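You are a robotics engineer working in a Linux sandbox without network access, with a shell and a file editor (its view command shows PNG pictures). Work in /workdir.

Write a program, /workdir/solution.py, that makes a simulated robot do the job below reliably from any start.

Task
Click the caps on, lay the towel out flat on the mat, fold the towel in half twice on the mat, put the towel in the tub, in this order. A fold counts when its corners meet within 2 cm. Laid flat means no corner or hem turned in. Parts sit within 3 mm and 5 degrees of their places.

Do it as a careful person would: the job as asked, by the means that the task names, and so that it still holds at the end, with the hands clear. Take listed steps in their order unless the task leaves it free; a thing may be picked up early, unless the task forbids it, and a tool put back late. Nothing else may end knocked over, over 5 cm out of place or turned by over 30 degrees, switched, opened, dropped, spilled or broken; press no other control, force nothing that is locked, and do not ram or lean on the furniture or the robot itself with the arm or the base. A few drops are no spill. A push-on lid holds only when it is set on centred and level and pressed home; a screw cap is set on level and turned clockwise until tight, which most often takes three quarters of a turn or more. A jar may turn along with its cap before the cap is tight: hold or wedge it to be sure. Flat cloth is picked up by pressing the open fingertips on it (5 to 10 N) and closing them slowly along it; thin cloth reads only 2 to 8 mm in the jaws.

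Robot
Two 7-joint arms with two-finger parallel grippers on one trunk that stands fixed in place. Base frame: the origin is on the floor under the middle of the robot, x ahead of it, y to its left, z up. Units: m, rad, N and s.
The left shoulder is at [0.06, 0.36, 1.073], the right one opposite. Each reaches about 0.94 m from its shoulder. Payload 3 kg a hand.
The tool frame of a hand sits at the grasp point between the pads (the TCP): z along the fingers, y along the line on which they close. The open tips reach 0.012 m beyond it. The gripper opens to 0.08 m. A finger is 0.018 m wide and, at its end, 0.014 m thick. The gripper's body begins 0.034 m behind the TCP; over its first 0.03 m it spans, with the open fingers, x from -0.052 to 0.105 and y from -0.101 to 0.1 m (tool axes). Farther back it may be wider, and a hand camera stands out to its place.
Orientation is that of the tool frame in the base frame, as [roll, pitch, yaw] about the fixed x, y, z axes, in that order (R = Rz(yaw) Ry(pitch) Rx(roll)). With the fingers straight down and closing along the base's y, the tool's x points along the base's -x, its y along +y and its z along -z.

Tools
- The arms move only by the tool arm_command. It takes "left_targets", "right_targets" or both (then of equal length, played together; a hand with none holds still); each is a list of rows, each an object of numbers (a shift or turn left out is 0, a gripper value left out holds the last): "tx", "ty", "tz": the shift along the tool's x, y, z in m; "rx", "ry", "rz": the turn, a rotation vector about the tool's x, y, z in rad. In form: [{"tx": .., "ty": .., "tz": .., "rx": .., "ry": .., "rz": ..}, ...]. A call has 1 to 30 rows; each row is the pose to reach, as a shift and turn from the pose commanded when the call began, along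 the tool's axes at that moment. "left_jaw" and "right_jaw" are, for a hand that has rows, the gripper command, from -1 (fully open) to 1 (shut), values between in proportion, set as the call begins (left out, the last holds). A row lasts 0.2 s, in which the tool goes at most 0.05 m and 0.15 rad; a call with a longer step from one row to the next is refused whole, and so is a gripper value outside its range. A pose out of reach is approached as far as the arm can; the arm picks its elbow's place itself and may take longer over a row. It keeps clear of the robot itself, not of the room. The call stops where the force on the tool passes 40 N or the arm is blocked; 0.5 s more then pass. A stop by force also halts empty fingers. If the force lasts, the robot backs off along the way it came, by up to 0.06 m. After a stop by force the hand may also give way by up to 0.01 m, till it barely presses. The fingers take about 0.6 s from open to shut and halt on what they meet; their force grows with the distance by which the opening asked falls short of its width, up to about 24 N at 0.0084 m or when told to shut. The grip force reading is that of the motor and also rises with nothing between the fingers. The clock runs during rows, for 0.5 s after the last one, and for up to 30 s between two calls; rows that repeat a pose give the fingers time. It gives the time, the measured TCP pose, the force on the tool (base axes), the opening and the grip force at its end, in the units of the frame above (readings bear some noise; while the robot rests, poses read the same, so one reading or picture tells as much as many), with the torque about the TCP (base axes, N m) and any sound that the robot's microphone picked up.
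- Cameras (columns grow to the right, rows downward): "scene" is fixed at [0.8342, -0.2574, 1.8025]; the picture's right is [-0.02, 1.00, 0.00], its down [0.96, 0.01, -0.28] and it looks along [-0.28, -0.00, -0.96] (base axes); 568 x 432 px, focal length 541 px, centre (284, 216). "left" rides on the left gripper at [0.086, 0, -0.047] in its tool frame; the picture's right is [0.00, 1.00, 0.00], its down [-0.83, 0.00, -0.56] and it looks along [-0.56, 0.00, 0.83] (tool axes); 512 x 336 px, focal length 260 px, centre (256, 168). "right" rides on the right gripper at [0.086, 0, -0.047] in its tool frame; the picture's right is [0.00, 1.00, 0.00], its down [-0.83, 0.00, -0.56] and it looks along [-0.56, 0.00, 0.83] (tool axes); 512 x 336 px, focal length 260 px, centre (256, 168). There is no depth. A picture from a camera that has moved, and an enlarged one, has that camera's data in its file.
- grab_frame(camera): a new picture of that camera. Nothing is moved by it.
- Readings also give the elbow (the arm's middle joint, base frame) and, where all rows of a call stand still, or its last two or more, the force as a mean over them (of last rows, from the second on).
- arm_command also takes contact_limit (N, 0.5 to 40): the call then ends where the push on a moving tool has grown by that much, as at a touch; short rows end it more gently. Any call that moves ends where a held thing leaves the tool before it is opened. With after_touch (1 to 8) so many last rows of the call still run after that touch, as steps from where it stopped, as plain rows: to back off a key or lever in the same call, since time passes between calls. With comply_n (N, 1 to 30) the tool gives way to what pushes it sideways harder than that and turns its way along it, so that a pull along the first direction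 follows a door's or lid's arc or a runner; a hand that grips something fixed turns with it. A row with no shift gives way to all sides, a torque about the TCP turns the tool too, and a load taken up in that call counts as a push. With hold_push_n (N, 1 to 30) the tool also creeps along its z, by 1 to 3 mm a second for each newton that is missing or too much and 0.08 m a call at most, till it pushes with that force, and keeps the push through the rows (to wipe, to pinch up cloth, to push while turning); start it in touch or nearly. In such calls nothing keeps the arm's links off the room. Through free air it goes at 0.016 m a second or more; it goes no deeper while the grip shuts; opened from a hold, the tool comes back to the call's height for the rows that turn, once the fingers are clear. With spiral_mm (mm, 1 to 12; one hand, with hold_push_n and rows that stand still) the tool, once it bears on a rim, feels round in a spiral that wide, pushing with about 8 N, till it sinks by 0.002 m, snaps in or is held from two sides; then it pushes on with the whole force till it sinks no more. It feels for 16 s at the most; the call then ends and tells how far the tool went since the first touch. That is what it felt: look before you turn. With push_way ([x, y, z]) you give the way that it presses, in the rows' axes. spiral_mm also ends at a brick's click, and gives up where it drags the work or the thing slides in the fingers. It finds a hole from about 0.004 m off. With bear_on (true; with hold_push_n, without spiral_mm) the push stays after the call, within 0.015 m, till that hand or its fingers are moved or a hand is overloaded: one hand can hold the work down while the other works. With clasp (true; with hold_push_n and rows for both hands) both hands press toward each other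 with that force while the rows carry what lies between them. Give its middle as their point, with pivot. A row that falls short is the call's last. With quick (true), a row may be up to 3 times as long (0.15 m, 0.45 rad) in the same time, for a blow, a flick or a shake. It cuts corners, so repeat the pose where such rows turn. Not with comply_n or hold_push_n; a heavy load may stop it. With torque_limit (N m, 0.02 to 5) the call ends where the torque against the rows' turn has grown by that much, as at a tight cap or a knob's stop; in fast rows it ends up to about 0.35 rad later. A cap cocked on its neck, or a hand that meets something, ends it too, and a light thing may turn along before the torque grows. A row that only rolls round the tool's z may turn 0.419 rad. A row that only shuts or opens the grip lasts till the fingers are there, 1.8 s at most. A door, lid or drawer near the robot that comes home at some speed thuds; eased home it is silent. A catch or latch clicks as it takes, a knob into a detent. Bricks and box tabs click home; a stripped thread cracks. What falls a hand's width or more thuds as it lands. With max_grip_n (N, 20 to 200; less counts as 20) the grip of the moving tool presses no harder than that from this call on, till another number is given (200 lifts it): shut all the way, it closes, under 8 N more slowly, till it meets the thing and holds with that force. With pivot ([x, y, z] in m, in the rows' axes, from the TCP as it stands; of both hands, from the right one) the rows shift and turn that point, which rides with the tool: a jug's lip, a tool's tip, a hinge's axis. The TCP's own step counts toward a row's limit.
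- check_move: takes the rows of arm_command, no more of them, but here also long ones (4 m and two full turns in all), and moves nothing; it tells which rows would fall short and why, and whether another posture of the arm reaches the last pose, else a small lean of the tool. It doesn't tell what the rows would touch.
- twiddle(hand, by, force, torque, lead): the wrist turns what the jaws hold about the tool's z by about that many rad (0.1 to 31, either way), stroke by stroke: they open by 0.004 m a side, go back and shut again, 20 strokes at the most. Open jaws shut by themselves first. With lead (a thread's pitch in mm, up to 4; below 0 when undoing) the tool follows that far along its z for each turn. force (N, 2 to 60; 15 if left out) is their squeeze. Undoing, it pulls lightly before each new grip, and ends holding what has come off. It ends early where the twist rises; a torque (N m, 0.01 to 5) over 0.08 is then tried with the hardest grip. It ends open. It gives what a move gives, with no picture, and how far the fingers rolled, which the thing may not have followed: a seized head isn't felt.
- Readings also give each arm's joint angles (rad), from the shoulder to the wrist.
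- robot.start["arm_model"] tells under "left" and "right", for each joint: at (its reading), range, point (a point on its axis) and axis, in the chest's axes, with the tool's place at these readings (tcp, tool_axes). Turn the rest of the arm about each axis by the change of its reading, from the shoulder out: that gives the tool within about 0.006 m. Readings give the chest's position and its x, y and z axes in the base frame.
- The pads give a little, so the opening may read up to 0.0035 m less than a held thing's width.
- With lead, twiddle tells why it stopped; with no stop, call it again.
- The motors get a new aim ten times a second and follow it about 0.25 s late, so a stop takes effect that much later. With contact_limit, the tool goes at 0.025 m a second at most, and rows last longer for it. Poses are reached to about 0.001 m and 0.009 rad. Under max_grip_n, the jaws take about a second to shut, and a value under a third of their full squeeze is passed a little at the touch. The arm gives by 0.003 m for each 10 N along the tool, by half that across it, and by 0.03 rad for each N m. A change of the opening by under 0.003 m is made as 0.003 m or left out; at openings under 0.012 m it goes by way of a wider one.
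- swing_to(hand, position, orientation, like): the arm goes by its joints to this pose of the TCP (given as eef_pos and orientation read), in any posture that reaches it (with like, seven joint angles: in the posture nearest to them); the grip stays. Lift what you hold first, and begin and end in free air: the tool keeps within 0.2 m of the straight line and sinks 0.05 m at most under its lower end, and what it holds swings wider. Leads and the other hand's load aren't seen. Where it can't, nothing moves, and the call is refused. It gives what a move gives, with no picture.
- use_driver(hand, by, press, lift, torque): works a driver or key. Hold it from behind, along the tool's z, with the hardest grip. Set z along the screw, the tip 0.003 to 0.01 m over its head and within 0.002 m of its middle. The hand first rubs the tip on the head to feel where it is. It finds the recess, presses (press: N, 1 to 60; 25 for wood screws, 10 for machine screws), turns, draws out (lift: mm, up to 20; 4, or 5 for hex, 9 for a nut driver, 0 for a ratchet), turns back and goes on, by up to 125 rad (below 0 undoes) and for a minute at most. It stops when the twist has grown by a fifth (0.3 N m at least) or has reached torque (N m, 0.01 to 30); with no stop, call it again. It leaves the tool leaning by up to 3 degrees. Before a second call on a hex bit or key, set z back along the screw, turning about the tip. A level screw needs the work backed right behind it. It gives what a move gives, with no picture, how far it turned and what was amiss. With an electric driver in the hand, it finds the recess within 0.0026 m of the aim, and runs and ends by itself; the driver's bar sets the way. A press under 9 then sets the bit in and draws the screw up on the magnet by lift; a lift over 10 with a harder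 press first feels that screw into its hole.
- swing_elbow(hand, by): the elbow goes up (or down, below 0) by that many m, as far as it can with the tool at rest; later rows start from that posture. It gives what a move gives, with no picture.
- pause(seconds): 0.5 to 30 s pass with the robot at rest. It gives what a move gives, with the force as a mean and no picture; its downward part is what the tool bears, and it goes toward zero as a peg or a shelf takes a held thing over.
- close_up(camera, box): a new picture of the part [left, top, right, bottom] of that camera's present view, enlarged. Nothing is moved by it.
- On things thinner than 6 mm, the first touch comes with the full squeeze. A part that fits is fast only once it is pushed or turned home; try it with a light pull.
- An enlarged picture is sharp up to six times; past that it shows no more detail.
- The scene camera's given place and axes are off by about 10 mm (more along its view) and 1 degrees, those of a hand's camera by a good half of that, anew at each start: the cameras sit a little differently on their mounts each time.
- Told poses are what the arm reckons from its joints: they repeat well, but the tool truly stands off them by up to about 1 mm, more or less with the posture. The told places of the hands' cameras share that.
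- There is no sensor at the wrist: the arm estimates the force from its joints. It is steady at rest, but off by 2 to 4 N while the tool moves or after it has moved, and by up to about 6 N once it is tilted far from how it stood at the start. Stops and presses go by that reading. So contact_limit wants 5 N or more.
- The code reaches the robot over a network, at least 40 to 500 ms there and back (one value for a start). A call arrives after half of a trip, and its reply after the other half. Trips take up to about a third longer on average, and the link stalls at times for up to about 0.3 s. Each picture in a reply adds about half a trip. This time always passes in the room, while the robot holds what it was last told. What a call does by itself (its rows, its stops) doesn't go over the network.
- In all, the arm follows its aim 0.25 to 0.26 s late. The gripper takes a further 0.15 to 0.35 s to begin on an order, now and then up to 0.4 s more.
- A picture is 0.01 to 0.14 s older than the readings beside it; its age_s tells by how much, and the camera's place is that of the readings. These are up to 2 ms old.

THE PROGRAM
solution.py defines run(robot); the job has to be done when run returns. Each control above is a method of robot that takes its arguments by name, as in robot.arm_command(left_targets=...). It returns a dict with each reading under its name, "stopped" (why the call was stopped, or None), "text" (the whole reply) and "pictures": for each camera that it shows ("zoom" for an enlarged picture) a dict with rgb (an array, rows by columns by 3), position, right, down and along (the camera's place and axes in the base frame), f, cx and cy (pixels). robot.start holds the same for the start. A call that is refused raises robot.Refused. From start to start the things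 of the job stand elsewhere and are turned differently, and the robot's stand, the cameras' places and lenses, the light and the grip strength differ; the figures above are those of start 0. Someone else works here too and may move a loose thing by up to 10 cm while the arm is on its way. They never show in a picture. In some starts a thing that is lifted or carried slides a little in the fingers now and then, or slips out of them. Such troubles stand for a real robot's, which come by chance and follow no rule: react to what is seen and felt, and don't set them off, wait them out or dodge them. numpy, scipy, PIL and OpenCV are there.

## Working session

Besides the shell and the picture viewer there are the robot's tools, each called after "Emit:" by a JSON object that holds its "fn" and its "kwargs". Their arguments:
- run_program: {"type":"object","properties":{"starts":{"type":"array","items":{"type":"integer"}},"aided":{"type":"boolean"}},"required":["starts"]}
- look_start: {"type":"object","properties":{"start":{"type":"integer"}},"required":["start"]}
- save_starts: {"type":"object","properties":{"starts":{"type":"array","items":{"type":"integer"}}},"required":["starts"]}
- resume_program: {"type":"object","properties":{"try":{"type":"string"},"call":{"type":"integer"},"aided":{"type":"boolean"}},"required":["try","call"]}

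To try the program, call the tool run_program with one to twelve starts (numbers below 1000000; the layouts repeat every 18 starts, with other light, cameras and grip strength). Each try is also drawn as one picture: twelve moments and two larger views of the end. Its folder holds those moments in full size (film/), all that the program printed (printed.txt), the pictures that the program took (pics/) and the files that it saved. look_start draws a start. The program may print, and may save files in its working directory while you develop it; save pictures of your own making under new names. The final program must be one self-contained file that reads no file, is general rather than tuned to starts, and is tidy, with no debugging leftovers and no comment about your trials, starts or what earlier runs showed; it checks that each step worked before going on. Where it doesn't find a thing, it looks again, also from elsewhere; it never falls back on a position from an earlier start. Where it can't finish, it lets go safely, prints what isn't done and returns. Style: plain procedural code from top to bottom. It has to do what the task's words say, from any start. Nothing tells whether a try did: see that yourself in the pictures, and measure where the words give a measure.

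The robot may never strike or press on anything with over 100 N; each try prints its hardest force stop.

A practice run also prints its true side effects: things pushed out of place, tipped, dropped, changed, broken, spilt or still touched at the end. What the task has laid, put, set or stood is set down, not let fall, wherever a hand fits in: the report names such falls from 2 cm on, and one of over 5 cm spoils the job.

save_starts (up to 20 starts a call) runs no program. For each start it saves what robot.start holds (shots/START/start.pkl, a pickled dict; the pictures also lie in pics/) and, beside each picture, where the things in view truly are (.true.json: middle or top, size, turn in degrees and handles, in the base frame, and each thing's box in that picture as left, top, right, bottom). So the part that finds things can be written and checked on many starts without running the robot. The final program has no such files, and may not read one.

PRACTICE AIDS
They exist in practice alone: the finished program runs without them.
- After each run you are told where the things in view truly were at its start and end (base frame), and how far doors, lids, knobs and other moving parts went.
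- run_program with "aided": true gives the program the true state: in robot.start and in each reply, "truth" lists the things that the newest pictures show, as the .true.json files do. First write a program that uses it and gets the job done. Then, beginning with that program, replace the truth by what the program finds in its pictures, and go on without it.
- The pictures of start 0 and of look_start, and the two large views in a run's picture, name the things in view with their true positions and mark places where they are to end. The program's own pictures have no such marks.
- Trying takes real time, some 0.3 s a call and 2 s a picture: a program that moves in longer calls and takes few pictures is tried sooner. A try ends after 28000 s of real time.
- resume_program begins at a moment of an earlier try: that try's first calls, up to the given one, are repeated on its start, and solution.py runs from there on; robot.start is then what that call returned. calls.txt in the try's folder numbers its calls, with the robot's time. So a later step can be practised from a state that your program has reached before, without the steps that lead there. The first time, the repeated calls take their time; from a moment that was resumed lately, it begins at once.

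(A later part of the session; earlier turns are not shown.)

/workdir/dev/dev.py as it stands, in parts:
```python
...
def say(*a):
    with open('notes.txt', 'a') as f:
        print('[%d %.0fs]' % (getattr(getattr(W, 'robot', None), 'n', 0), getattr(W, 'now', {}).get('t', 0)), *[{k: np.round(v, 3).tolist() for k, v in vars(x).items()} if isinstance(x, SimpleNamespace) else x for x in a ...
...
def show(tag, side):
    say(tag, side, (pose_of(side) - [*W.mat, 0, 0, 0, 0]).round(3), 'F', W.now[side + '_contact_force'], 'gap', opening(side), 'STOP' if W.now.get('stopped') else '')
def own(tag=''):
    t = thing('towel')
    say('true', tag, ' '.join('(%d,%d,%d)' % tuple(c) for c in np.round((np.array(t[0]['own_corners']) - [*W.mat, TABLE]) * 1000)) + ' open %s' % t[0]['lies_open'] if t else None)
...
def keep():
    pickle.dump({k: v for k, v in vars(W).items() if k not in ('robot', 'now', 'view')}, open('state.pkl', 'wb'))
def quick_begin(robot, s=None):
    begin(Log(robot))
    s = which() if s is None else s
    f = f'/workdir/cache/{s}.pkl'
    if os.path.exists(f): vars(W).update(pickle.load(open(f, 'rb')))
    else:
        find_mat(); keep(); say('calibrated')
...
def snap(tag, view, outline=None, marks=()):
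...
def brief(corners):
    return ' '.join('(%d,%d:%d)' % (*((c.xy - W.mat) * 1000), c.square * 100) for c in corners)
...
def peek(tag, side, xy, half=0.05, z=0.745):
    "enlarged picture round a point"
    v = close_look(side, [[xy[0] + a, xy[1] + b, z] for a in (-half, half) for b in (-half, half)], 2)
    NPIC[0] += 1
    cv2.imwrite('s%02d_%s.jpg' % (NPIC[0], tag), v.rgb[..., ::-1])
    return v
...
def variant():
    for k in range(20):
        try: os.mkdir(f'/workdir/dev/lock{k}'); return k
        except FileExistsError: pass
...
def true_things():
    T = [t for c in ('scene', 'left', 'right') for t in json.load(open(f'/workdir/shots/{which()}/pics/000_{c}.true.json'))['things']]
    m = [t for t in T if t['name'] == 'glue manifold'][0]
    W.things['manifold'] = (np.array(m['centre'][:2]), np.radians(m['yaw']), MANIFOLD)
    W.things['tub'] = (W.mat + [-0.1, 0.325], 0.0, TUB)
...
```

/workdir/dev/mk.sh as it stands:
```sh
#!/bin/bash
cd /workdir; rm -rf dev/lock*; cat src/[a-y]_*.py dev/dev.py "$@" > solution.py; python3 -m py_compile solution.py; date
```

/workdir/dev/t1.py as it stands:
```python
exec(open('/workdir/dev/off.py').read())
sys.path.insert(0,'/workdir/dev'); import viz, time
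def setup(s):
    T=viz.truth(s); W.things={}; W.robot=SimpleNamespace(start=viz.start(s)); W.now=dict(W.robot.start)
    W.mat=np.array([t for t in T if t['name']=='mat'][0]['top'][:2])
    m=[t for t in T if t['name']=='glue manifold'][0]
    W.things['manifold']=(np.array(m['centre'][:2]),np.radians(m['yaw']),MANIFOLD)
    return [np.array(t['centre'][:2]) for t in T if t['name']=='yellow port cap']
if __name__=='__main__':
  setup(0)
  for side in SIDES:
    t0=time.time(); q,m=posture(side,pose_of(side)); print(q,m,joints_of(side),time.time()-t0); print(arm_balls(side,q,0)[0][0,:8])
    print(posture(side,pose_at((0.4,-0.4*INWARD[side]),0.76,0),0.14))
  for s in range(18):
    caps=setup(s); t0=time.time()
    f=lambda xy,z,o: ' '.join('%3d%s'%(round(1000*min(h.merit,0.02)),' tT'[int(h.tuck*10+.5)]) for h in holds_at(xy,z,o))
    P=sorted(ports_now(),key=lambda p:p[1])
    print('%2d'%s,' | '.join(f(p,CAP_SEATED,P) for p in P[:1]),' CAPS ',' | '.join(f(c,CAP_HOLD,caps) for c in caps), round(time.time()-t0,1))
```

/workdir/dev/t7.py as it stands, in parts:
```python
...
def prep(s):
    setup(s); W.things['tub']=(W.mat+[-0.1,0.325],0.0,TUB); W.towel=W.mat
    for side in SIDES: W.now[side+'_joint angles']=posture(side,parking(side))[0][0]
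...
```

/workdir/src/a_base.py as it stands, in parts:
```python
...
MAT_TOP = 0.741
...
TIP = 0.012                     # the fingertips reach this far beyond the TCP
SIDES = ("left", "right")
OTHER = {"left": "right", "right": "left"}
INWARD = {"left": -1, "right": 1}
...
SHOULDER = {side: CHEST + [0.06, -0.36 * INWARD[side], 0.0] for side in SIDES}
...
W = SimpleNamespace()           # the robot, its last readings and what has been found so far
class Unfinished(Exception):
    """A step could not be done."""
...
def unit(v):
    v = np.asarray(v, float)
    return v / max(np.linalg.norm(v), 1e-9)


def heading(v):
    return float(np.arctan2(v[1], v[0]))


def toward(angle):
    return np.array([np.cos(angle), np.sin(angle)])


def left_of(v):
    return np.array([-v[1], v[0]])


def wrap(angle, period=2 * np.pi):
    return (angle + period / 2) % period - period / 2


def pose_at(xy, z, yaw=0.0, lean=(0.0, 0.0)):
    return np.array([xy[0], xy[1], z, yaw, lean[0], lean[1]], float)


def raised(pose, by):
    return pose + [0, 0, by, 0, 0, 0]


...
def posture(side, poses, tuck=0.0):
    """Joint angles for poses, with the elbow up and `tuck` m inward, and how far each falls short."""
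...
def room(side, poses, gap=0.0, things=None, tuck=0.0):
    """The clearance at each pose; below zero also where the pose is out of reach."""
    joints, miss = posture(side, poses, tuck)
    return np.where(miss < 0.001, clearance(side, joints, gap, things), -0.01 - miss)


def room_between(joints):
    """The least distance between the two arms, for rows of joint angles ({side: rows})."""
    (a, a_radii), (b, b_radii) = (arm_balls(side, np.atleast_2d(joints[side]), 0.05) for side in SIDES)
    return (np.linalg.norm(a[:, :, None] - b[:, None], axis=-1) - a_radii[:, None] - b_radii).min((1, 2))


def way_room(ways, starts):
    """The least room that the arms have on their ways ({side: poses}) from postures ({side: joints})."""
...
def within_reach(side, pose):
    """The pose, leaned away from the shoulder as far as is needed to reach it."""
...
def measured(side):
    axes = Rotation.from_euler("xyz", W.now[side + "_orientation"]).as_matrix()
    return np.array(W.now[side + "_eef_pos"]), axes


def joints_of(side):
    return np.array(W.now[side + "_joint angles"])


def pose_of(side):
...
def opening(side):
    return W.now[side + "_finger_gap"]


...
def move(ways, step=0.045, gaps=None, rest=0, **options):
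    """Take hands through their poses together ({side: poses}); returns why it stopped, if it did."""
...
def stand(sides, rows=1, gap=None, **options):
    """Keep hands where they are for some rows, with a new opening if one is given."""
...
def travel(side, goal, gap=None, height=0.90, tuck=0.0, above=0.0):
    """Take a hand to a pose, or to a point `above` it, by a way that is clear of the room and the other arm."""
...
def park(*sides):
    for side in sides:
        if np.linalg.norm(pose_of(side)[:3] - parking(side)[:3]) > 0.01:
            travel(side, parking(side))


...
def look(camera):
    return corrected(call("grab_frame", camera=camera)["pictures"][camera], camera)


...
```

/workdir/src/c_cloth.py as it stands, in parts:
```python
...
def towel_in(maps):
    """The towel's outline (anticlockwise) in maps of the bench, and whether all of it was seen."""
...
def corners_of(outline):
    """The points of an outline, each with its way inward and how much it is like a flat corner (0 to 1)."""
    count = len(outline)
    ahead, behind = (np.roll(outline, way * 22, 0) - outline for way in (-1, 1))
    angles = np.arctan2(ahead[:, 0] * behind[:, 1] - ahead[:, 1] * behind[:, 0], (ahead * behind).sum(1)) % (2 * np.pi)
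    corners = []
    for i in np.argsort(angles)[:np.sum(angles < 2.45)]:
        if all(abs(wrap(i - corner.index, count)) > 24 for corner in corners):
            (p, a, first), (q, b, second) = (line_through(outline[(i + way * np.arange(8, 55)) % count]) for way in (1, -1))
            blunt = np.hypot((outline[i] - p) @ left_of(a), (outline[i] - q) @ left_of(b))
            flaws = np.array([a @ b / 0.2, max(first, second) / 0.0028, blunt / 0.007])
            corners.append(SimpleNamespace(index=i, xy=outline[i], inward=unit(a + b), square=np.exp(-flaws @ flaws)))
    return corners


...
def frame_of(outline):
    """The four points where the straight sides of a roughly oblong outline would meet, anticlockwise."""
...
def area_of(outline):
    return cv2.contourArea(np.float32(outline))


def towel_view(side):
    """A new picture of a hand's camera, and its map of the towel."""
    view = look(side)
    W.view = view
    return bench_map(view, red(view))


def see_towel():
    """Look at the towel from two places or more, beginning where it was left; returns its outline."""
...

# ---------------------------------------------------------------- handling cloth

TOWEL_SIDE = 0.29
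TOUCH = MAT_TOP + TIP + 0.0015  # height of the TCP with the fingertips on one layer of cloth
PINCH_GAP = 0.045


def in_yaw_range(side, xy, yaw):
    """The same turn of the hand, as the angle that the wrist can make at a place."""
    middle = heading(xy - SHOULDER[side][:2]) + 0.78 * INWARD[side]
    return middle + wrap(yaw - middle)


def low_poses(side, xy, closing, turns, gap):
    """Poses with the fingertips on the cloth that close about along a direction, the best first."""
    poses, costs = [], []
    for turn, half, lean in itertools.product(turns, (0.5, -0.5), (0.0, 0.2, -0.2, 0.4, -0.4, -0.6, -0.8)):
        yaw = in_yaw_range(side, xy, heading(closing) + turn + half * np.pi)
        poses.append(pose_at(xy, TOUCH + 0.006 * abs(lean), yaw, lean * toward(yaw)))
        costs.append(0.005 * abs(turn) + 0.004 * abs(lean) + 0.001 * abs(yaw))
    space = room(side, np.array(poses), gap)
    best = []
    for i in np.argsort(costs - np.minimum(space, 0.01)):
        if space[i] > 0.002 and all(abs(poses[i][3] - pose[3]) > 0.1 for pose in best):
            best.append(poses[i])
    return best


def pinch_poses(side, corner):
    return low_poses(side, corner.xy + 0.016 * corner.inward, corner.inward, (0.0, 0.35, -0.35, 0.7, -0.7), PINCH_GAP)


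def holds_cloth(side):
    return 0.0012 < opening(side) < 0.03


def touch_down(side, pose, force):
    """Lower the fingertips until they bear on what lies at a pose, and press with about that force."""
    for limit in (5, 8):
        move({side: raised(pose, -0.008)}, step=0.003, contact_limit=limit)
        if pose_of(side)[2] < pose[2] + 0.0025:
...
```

View /workdir/pics/m.png

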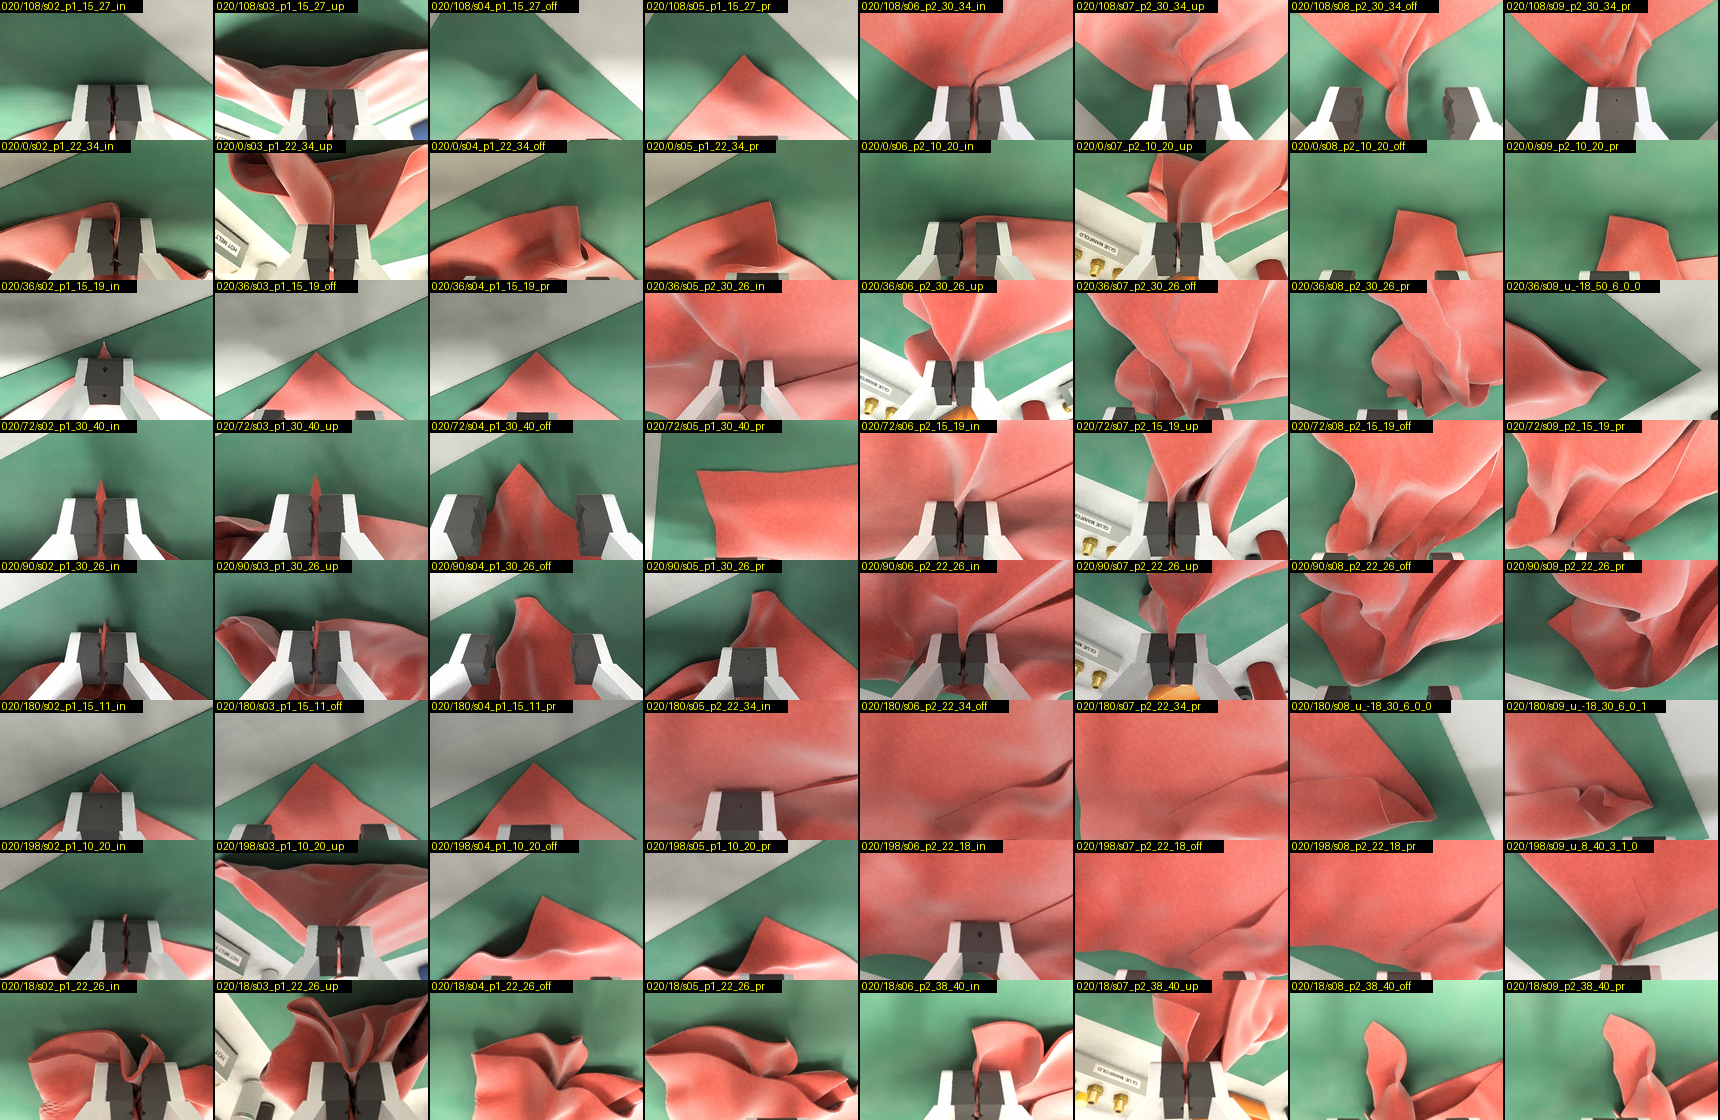

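```bash
cd /workdir && cp src/c_cloth.py dev/c_cloth_v1.py && python3 - <<'EOF'
s=open('src/c_cloth.py').read()
s=s.replace("""            corners.append(SimpleNamespace(index=i, xy=outline[i], inward=unit(a + b), square=np.exp(-flaws @ flaws)))""",
"""            square = np.exp(-flaws @ flaws)
            inward = unit(a + b) if square > 0.2 else unit(ahead[i] + behind[i])
            corners.append(SimpleNamespace(index=i, xy=outline[i], inward=inward, angle=angles[i], square=square))""")
head=s[:s.index("# ---------------------------------------------------------------- handling cloth")]
new='''# ---------------------------------------------------------------- handling cloth

TOWEL_SIDE = 0.29
TOUCH = MAT_TOP + TIP + 0.0015  # height of the TCP with the fingertips on one layer of cloth
BITE = 0.017                    # how far from a corner's tip the fingers take it


def in_yaw_range(side, xy, yaw):
    """The same turn of the hand, as the angle that the wrist can make at a place."""
    middle = heading(xy - SHOULDER[side][:2]) + 0.78 * INWARD[side]
    return middle + wrap(yaw - middle)


def low_poses(side, xy, closing, turns, gap):
    """Poses with the fingertips on the cloth that close about along a direction, the best first."""
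    poses, costs = [], []
    for turn, half, lean in itertools.product(turns, (0.5, -0.5), (0.0, 0.2, -0.2, 0.4, -0.4, -0.6, -0.8)):
        yaw = in_yaw_range(side, xy, heading(closing) + turn + half * np.pi)
        poses.append(pose_at(xy - 0.004 * lean * toward(yaw), TOUCH + 0.005 * abs(lean), yaw, lean * toward(yaw)))
        costs.append(0.012 * abs(turn) + 0.005 * abs(lean) + 0.001 * abs(yaw))
    space = room(side, np.array(poses), gap)
    best = []
    for i in np.argsort(costs - np.minimum(space, 0.006)):
        if space[i] > 0.001 and all(abs(poses[i][3] - pose[3]) > 0.1 for pose in best):
            best.append(poses[i])
    return best


def grips_at(side, corner, bite=BITE):
    """Ways to pinch a corner, the best first: a sharp one across its tip, any from its tip inward."""
    xy, grips = corner.xy + bite * corner.inward, []
    if corner.angle < 1.95:
        gap = min(0.08, 2 * (bite + 0.009) * np.tan(max(corner.angle, 1.4) / 2) + 0.01)
        grips += [SimpleNamespace(pose=pose, gap=gap, across=True, corner=corner)
                  for pose in low_poses(side, xy, left_of(corner.inward), (0.0, 0.2, -0.2, 0.4, -0.4), gap)]
    if not grips or corner.square < 0.2:
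        grips += [SimpleNamespace(pose=pose, gap=2 * bite + 0.012, across=False, corner=corner)
                  for pose in low_poses(side, xy, corner.inward, (0.0, 0.35, -0.35, 0.7, -0.7), 2 * bite + 0.012)]
    return grips


def holds_cloth(side):
    return 0.0012 < opening(side) < 0.03


def touch_down(poses, force):
    """Lower the fingertips until they bear on what lies at poses ({side: pose}), and press with about that force."""
    for side, pose in poses.items():
        for limit in (5, 8):
            move({side: raised(pose, -0.008)}, step=0.003, contact_limit=limit)
            if pose_of(side)[2] < pose[2] + 0.0025:
                break
    move({side: raised(pose_of(side), -0.0003 * force) for side in poses})


def pinch(side, grip, tuck=0.0):
    """Press the open fingertips down at a corner and close them; tells whether they hold cloth."""
    corner = grip.corner
    travel(side, grip.pose, grip.gap, 0.86, tuck, 0.05)
    for deeper in (0.0, 0.004, 0.008):
        outline, _ = towel_in([towel_view(side)])
        if outline is None or np.linalg.norm(outline - corner.xy, axis=1).min() > 0.03:
            return False
        shifts = [seen.xy - corner.xy for seen in corners_of(outline) if seen.inward @ corner.inward > 0.7]
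        shift = min([shift for shift in shifts if np.linalg.norm(shift) < 0.025] or [np.zeros(2)], key=np.linalg.norm)
        aim = grip.pose + [*(shift + deeper * corner.inward), 0, 0, 0, 0]
        if room(side, aim, grip.gap, tuck=tuck)[0] < -0.002:
            return False
        move({side: raised(aim, 0.015)}, gaps={side: grip.gap + 2.5 * deeper})
        touch_down({side: aim}, 6)
        stand([side], 3, 0.0, hold_push_n=7, push_way=(-measured(side)[1][2]).tolist(), max_grip_n=20)
        show('pinch %s %s %s' % (grip.across, shift.round(3), deeper), side)
        if holds_cloth(side):
            grip.pose = aim
            move({side: raised(aim, 0.006)})
            return True
        move({side: raised(grip.pose, 0.05)}, gaps={side: grip.gap})
    return False


def let_go(*sides):
    stand(sides, 2, 0.04)
    move({side: raised(pose_of(side), 0.04) for side in sides}, step=0.03)


def press_flat(poses):
    """Press with shut fingertips on what lies at poses ({side: pose}) below the hands."""
    move({side: raised(pose, 0.035) for side, pose in poses.items()}, gaps={side: 0.0 for side in poses}, rest=2)
    move({side: raised(pose, 0.008) for side, pose in poses.items()}, step=0.01)
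    touch_down(poses, 5)
    move({side: raised(pose, 0.05) for side, pose in poses.items()})


def carry(ways, **options):
    """Move hands that hold the towel; if that fails, put down what they still hold. Tells whether it worked."""
    stopped = move(ways, **options)
    if not stopped and all(map(holds_cloth, ways)):
        return True
    say('CARRY FAILED', stopped)
    for z in (None, 0.79):
        move({side: within_reach(side, pose_at(W.mat + [-0.05, 0.03 - 0.11 * INWARD[side]], z or max(pose_of(side)[2], 0.86),
                                               pose_of(side)[3])) for side in ways})
    let_go(*ways)
    return False


def laying(first, last, length):
    """Points (xy, z, part of the way) on which a hand draws cloth that hangs by a length out on the bench."""
    return [(first + (1 - left ** 2) * (last - first), TOUCH + 0.003 + left * length, 1 - left)
            for left in (1.0, 0.7, 0.4, 0.15, 0.0)]


# ---------------------------------------------------------------- spreading the towel

def lane():
    """How far to the left of the mat's middle the towel has room beside the manifold."""
    middle, yaw, _ = W.things["manifold"]
    edge = middle[1] + 0.075 * abs(np.sin(yaw)) + 0.02 * abs(np.cos(yaw))
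    return float(np.clip(edge + 0.008 + TOWEL_SIDE / 2 - W.mat[1], 0.0, 0.033))


def one_hand_way(side, grip, first, last):
    """From a grip up till the towel hangs over `first` (to the fifth pose), and down onto the bench toward `last`."""
    pose, turn = grip.pose, wrap(heading(last - first) - heading(-grip.corner.inward))
    yaw = in_yaw_range(side, last, pose[3] + turn)
    steps = [(pose[:2] + 0.03 * unit(W.towel - pose[:2]), 0.82, pose[3]), (W.towel, 1.0, (pose[3] + yaw) / 2),
             (W.towel, 1.16, yaw), (first, 1.16, yaw)] + [(xy, z, yaw) for xy, z, _ in laying(first, last, 0.38)]
    return [pose] + [within_reach(side, pose_at(*step)) for step in steps]


def hang_by_one(corners):
    """Hang the towel from the first of some corners that can be had, and draw it out on the bench."""
    lines = W.mat + [((-0.14, -0.09), (0.12, 0.27)), ((-0.12, -0.02), (0.13, 0.33)), ((-0.02, -0.03), (0.12, 0.38)),
                     ((0.12, 0.28), (-0.14, -0.07))]
    for corner, side in itertools.product(corners, SIDES):
        for line, grip in itertools.product(lines, grips_at(side, corner)[:3]):
            way = one_hand_way(side, grip, *line)
            park(OTHER[side])
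            if way_room({side: way}, {side: posture(side, grip.pose)[0][0]}) > 0.001:
                snap('one', W.view, None, [corner.xy])
                if pinch(side, grip) and carry({side: way[1:5]}, rest=3) and carry({side: way[5:]}, step=0.035):
                    let_go(side)
                    W.towel = line.mean(0)
                return
    raise Unfinished("no part of the towel is within reach")


def two_hand_ways(grips, span, style):
    """From two grips up till the towel hangs between the hands (to the fifth pose), and down onto the mat."""
    left, right = (grips[side].pose[:2] for side in SIDES)
    angle, middle, ways = wrap(heading(left - right) - np.pi / 2), (left + right) / 2, {}
    first, last = (W.mat + [x, lane()] for x in style.x)
    for side, grip in grips.items():
        out, squared = -INWARD[side], grip.pose[3] - angle
        hanging = squared + wrap(np.pi / 2 - squared, np.pi)
        steps = [(middle, 0.81, 0.0, 0), *((middle + part * (W.mat + [0.0, lane()] - middle), z, part, 1)
                                           for part, z in ((0.33, 0.95), (0.67, 1.06), (1.0, 1.07)))]
        poses = [pose_at(xy + out * np.linalg.norm(left - right) / 2 * toward(np.pi / 2 + angle * (1 - part)), z,
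                         grip.pose[3] + part * (hanging - grip.pose[3]), (0, -out * style.lean * leaning))
                 for xy, z, part, leaning in steps]
        poses += [pose_at(xy + [0, out * span / 2], z, hanging + part * style.back * (squared - hanging),
                          (0, -out * style.lean * (1 - part)))
                  for xy, z, part in [(first, 1.06, 0.0)] + laying(first, last, style.length)]
        ways[side] = [grip.pose] + [within_reach(side, pose) for pose in poses]
    return ways


def lay_styles(pair):
    """Ways to draw the hanging towel onto the mat, the best first; the same face up leaves the tips as they were."""
    away = [(-0.2, 0.12), (-0.17, 0.13)] if pair.by_hem else [(-0.21, 0.11), (-0.17, 0.12)]
    back = [(0.16, -0.15), (0.13, -0.16)]
    return [SimpleNamespace(x=x, lean=lean, back=(x in away) == pair.trails_near, length=0.265 if pair.by_hem else 0.285)
            for x in (away + back if pair.trails_near else back + away) for lean in (0.0, 0.45)]


def stretch():
    """Draw the hands apart until the cloth between them is taut; returns their distance."""
    here = {side: pose_of(side) for side in SIDES}
    line = here["left"][:2] - here["right"][:2]
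    more = (0.39 - np.linalg.norm(line)) * unit(line)
    move({side: here[side] - [*(INWARD[side] * more / 2), 0, 0, 0, 0] for side in SIDES}, step=0.004, contact_limit=5)
    return np.linalg.norm(pose_of("left")[:3] - pose_of("right")[:3])


def pairs_of(outline, corners):
    """Pairs of corners (for the left and the right hand) from which the towel may fall open, the best first."""
    pairs = []
    for a, b in itertools.permutations(corners, 2):
        span, angle = np.linalg.norm(a.xy - b.xy), abs(wrap(heading(a.xy - b.xy) - np.pi / 2))
        if span < 0.19 or angle > 2.0:
            continue
        off = (outline - b.xy) @ left_of(unit(a.xy - b.xy))
        bulge = min(off.max(), -off.min())
        by_hem = abs(span - TOWEL_SIDE + 0.015) < 0.03 and bulge < 0.02
        fresh = np.clip(np.linalg.norm((a.xy + b.xy) / 2 - W.held), 0.05, 0.25)
        merit = (min(span, 0.3) - 3 * max(span - 0.31, 0) - 3 * bulge - 0.02 * angle + fresh - 0.2
                 + (0.15 if by_hem else 0.05) * (a.square + b.square) - 0.04 * (max(a.angle, 1.7) + max(b.angle, 1.7) - 3.4))
        pairs.append(SimpleNamespace(corners={"left": a, "right": b}, span=span, by_hem=by_hem, merit=merit,
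                                     trails_near=off.mean() > 0))
    return sorted((pair for pair in pairs if pair.merit > 0.1), key=lambda pair: -pair.merit)


def plan_two_hands(corners, styles, ways_of):
    """Grips, the right elbow's tuck and the first of some styles for which the arms have room, or None."""
    options = {side: grips_at(side, corners[side]) for side in SIDES}
    choices = []
    for choice, tuck in itertools.product(sorted(itertools.product(*(range(len(options[side])) for side in SIDES)), key=sum),
                                          (0.0, 0.12)):
        grips = {side: options[side][i] for side, i in zip(SIDES, choice)}
        starts = {side: posture(side, grips[side].pose, tuck * (side == "right"))[0][0] for side in SIDES}
        if room_between(starts)[0] > 0.015:
            choices.append((grips, tuck, starts))
        if len(choices) == 6:
            break
    for style, (grips, tuck, starts) in itertools.product(styles, choices):
        if way_room(ways_of(grips, style), starts) > 0.001:
            return grips, tuck, style
    return None


def take_both(grips, tuck):
    park("right")
    if pinch("left", grips["left"]) and pinch("right", grips["right"], tuck):
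        return True
    let_go(*SIDES)
    return False


def hang_by_two(pair, grips, tuck, style):
    """Hang the towel from two corners, stretch it and draw it down onto the mat."""
    if not take_both(grips, tuck):
        return
    W.towel = W.mat
    if not carry({side: way[1:5] for side, way in two_hand_ways(grips, pair.span, style).items()}):
        return
    span = stretch() - 0.006
    look('scene'); own('hang %.3f' % span)
    starts, options = {side: joints_of(side) for side in SIDES}, []
    for style in [style] + lay_styles(pair):
        ways = {side: [pose_of(side)] + way[5:] for side, way in two_hand_ways(grips, span, style).items()}
        options.append((min(way_room(ways, starts), 0.001), ways))
        if options[-1][0] == 0.001:
            break
    space, ways = max(options, key=lambda option: option[0])
    say('lay', space, style)
    if carry({side: way[1] for side, way in ways.items()}, rest=3) and carry({side: way[2:] for side, way in ways.items()}, step=0.03):
        W.held = np.mean([way[-1][:2] for way in ways.values()], 0)
        let_go(*SIDES)
        if pair.by_hem:
            for side in SIDES: peek('laid_' + side, side, ways[side][-1][:2], 0.04)
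            press_flat({side: raised(way[-1], -0.003) for side, way in ways.items()})
            for side in SIDES: peek('pressed_' + side, side, ways[side][-1][:2], 0.04)


def spread_towel():
    """Lay the towel out flat on the mat; returns its corners."""
    W.held, best, stalled = np.zeros(2), 0.0, 0
    for _ in range(W.rounds):
        outline = see_towel()
        corners, frame, cover = corners_of(outline), frame_of(outline), area_of(outline) / TOWEL_SIDE ** 2
        sides = np.linalg.norm(frame - np.roll(frame, 1, 0), axis=1)
        lacking = np.linalg.norm(outline - frame[:, None], axis=-1).min(1)
        say('SEEN %.3f' % cover, sides.round(3), lacking.round(3), brief(corners)); own()
        if cover > 0.95 and abs(sides - TOWEL_SIDE).max() < 0.014 and lacking.max() < 0.025:
            snap('flat', W.view, outline, frame)
            return frame
        stalled, best = 0 if cover > best + 0.03 else stalled + 1, max(best, cover)
        pairs = pairs_of(outline, corners) if np.linalg.norm(outline.max(0) - outline.min(0)) > 0.33 and stalled < 3 else []
        for pair in pairs[:4]:
            plan = plan_two_hands(pair.corners, lay_styles(pair), lambda grips, style: two_hand_ways(grips, pair.span - 0.025, style))
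            say('pair %.3f %.3f' % (pair.merit, pair.span), pair.by_hem, plan and plan[1:])
            if plan:
                snap('two', W.view, outline, [c.xy for c in pair.corners.values()])
                hang_by_two(pair, *plan)
                break
        else:
            hang_by_one(sorted(corners, key=lambda corner: -corner.square - 3 * np.linalg.norm(corner.xy - W.towel)))
            W.held, best, stalled = np.zeros(2), 0.0, 0
    outline = see_towel(); snap('last', W.view, outline)
    raise Unfinished("the towel does not lie flat")
'''
open('src/c_cloth.py','w').write(head+new)
EOF
cat > src/d_fold.py <<'EOF'


# ---------------------------------------------------------------- folding

def mirrored(xy, a, b):
    """A point's image in the fold that takes point a onto point b."""
    across = unit(b - a)
    return xy + 2 * (((a + b) / 2 - xy) @ across) * across


def named(frame):
    """The corners of an oblong as near right, far right, far left, near left."""
    frame = np.roll(frame, -np.argmin(frame.sum(1)), 0)
    return [SimpleNamespace(xy=xy, inward=unit(unit(before - xy) + unit(after - xy)), angle=np.pi / 2, square=1.0)
            for before, xy, after in zip(np.roll(frame, 1, 0), frame, np.roll(frame, -1, 0))]


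def fold_way(side, pose, goal, turn, height, lean=(0.0, 0.0)):
    """From a grip over an arch to a point, turning the hand on the way."""
    steps = [(0.1, 0.45), (0.3, 0.85), (0.5, 1.0), (0.7, 0.85), (0.9, 0.45), (1.0, 0.0)]
    return [pose] + [within_reach(side, pose_at(pose[:2] + part * (goal - pose[:2]), TOUCH + 0.006 + rise * height,
                                                pose[3] + part * turn, pose[4:] + part * (lean - pose[4:])))
                     for part, rise in steps]
EOF
cat > dev/t6.py <<'EOF'
exec(open('/workdir/dev/t7.py').read().split("if __name__=='__main__':\n  for s")[0])
C=lambda x,y,a: SimpleNamespace(xy=W.mat+[x,y],inward=toward(a),square=1,angle=1.57)
for s in (1,17,10,4,15,0,9,2):
    prep(s); l=lane()
    for name,a,b,hem,tn in (('kite',C(0.12,0.28,-2.2),C(0.06,0.0,2.3),False,True),('kite2',C(0.12,0.28,-2.2),C(-0.12,0.12,0.2),False,False),('near',C(-0.16,l+0.145,-0.78),C(-0.16,l-0.145,0.78),True,False),('far',C(0.12,l+0.145,-2.36),C(0.12,l-0.145,2.36),True,True)):
        t0=time.time(); pair=SimpleNamespace(corners={'left':a,'right':b},span=np.linalg.norm(a.xy-b.xy),by_hem=hem,trails_near=tn)
        p=plan_two_hands(pair.corners, lay_styles(pair), lambda grips, style: two_hand_ways(grips, pair.span - 0.025, style))
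        print(s,round(l,3),name,p and ([(float(round(g.pose[3],1)),float(np.hypot(*g.pose[4:]).round(1)),g.across) for g in p[0].values()],p[1],p[2].x,p[2].lean,bool(p[2].back)),round(time.time()-t0,1), '' if p else [len(grips_at(k,c)) for k,c in zip(SIDES,(a,b))])
EOF
timeout 550 python3 dev/t6.py
```

```text
1 0.0 kite ([(0.9, 0.0, True), (-0.8, 0.0, True)], 0.0, (-0.21, 0.11), 0.45, True) 2.2 
1 0.0 kite2 ([(0.9, 0.0, True), (0.2, 0.2, True)], 0.0, (0.16, -0.15), 0.0, True) 0.4 
1 0.0 near ([(-0.8, 0.0, True), (0.8, 0.0, True)], 0.0, (0.16, -0.15), 0.0, True) 0.4 
1 0.0 far ([(-2.4, 0.0, True), (2.4, 0.6, True)], 0.0, (0.16, -0.15), 0.0, False) 8.6 
17 0.0 kite ([(0.9, 0.0, True), (-0.8, 0.0, True)], 0.0, (-0.21, 0.11), 0.0, True) 0.5 
17 0.0 kite2 ([(0.9, 0.0, True), (0.2, 0.2, True)], 0.0, (0.16, -0.15), 0.0, True) 0.4 
17 0.0 near ([(-0.8, 0.0, True), (0.8, 0.0, True)], 0.0, (0.16, -0.15), 0.0, True) 0.4 
17 0.0 far ([(0.8, 0.0, True), (-0.8, 0.0, True)], 0.0, (-0.2, 0.12), 0.0, True) 0.4 
10 0.018 kite ([(0.9, 0.2, True), (-0.8, 0.0, True)], 0.0, (-0.21, 0.11), 0.0, True) 0.5 
10 0.018 kite2 ([(0.9, 0.2, True), (0.2, 0.2, True)], 0.0, (0.16, -0.15), 0.0, True) 0.5 
10 0.018 near ([(-1.0, 0.2, True), (0.8, 0.0, True)], 0.0, (0.16, -0.15), 0.0, True) 0.6 
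10 0.018 far ([(-0.8, 0.4, False), (-0.8, 0.4, True)], 0.0, (-0.2, 0.12), 0.0, True) 0.4 
4 0.0 kite ([(-2.2, 0.0, True), (-0.8, 0.0, True)], 0.0, (-0.21, 0.11), 0.0, True) 1.5 
4 0.0 kite2 ([(0.9, 0.0, True), (0.2, 0.2, True)], 0.0, (0.16, -0.15), 0.0, True) 0.4 
4 0.0 near ([(-0.8, 0.0, True), (0.8, 0.0, True)], 0.0, (0.16, -0.15), 0.0, True) 0.4 
4 0.0 far ([(-0.8, 0.2, False), (-0.8, 0.0, True)], 0.0, (-0.2, 0.12), 0.0, True) 0.4 
15 0.0 kite ([(0.9, 0.0, True), (-0.8, 0.0, True)], 0.0, (-0.21, 0.11), 0.0, True) 0.5 
15 0.0 kite2 ([(0.9, 0.0, True), (0.2, 0.2, True)], 0.0, (0.16, -0.15), 0.0, True) 0.4 
15 0.0 near ([(-0.8, 0.0, True), (0.8, 0.0, True)], 0.0, (0.16, -0.15), 0.0, True) 0.4 
15 0.0 far ([(-2.8, 0.8, True), (-0.8, 0.0, True)], 0.0, (-0.2, 0.12), 0.0, True) 0.4 
0 0.0 kite ([(0.9, 0.0, True), (-0.8, 0.0, True)], 0.0, (-0.21, 0.11), 0.0, True) 0.5 
0 0.0 kite2 ([(0.9, 0.0, True), (0.2, 0.2, True)], 0.0, (0.16, -0.15), 0.0, True) 0.4 
0 0.0 near ([(-0.8, 0.0, True), (0.8, 0.0, True)], 0.0, (0.16, -0.15), 0.0, True) 0.4 
0 0.0 far ([(-2.8, 0.6, True), (-0.8, 0.0, True)], 0.0, (-0.2, 0.12), 0.0, True) 0.5 
9 0.0 kite ([(0.9, 0.0, True), (-0.8, 0.0, True)], 0.0, (-0.21, 0.11), 0.0, True) 0.5 
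9 0.0 kite2 ([(0.9, 0.0, True), (0.2, 0.2, True)], 0.0, (0.16, -0.15), 0.0, True) 0.4 
9 0.0 near ([(-0.8, 0.0, True), (0.8, 0.0, True)], 0.0, (0.16, -0.15), 0.0, True) 0.4 
9 0.0 far ([(0.8, 0.0, True), (-0.8, 0.0, True)], 0.0, (-0.2, 0.12), 0.0, True) 0.4 
2 0.033 kite ([(0.9, 0.0, True), (-0.8, 0.0, True)], 0.0, (-0.21, 0.11), 0.45, True) 2.1 
2 0.033 kite2 ([(-2.2, 0.0, True), (0.2, 0.2, True)], 0.0, (-0.21, 0.11), 0.45, False) 9.9 
2 0.033 near ([(-0.8, 0.4, True), (0.4, 0.0, True)], 0.0, (0.16, -0.15), 0.0, True) 0.5 
2 0.033 far ([(-2.4, 0.0, True), (-0.8, 0.0, True)], 0.0, (-0.2, 0.12), 0.0, True) 1.6 
```

```bash
cd /workdir && python3 - <<'EOF'
s=open('src/c_cloth.py').read()
s=s.replace("xy + out * np.linalg.norm(left - right) / 2 * toward(","xy + out * (np.linalg.norm(left - right) / 2 - 0.01) * toward(")
open('src/c_cloth.py','w').write(s)
EOF
cat > dev/y4.py <<'EOF'
def fold_test(frame, k):
    nr, fr, fl, nl = named(frame)
    starts, ends = {'left': nl, 'right': nr}, {'left': fl, 'right': fr}
    def ways_of(grips, style, span=None):
        goals = {s: mirrored(grips[s].pose[:2], starts[s].xy, ends[s].xy) for s in SIDES}
        line = goals['left'] - goals['right']; mid = (goals['left'] + goals['right']) / 2
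        span = span or np.linalg.norm(line) - 0.02
        return {s: fold_way(s, grips[s].pose, mid - INWARD[s] * span / 2 * unit(line), INWARD[s] * k * np.pi / 4, 0.10) for s in SIDES}
    plan = plan_two_hands(starts, [None], ways_of)
    if not plan: return say('NO FOLD PLAN')
    grips, tuck, _ = plan
    if not take_both(grips, tuck): return say('NOT TAKEN')
    ways = ways_of(grips, None)
    carry({s: w[1:4] for s, w in ways.items()}, step=0.03)
    span = stretch() - 0.006; say('fold span', span, k)
    ways = ways_of(grips, None, span)
    carry({s: w[4:] for s, w in ways.items()}, step=0.025)
    for s in SIDES: peek('held_' + s, s, ends[s].xy + 0.02 * ends[s].inward, 0.045)
    own('held')
    let_go(*SIDES)
    for s in SIDES: peek('off_' + s, s, ends[s].xy + 0.02 * ends[s].inward, 0.045)
    own('off')
    last = {s: w[-1] for s, w in ways.items()}
    at = lambda s, d, z: pose_at(ends[s].xy + d * ends[s].inward, TOUCH + z, last[s][3], last[s][4:])
    move({s: at(s, 0.065, 0.04) for s in SIDES}, gaps={s: 0.0 for s in SIDES})
    move({s: [at(s, 0.065, 0.006), at(s, 0.04, 0.004), at(s, 0.012, 0.004)] for s in SIDES}, step=0.012)
    touch_down({s: at(s, 0.012, 0.001) for s in SIDES}, 5)
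    move({s: at(s, 0.02, 0.05) for s in SIDES})
    for s in SIDES: peek('brushed_' + s, s, ends[s].xy + 0.02 * ends[s].inward, 0.045)
    own('brushed')
    outline = see_towel(); snap('fold1', W.view, outline, frame)
def run(robot):
    v = variant()
    quick_begin(robot); true_things()
    W.towel = W.mat + [0.12, 0.33]; W.rounds = 5
    try:
        frame = spread_towel(); keep()
        fold_test(frame, (1, 0, 2)[v % 3])
    except Unfinished as e: say('UNFINISHED', e)
    keep()
EOF
dev/mk.sh dev/y4.py
```

```text
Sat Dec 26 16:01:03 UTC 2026
```

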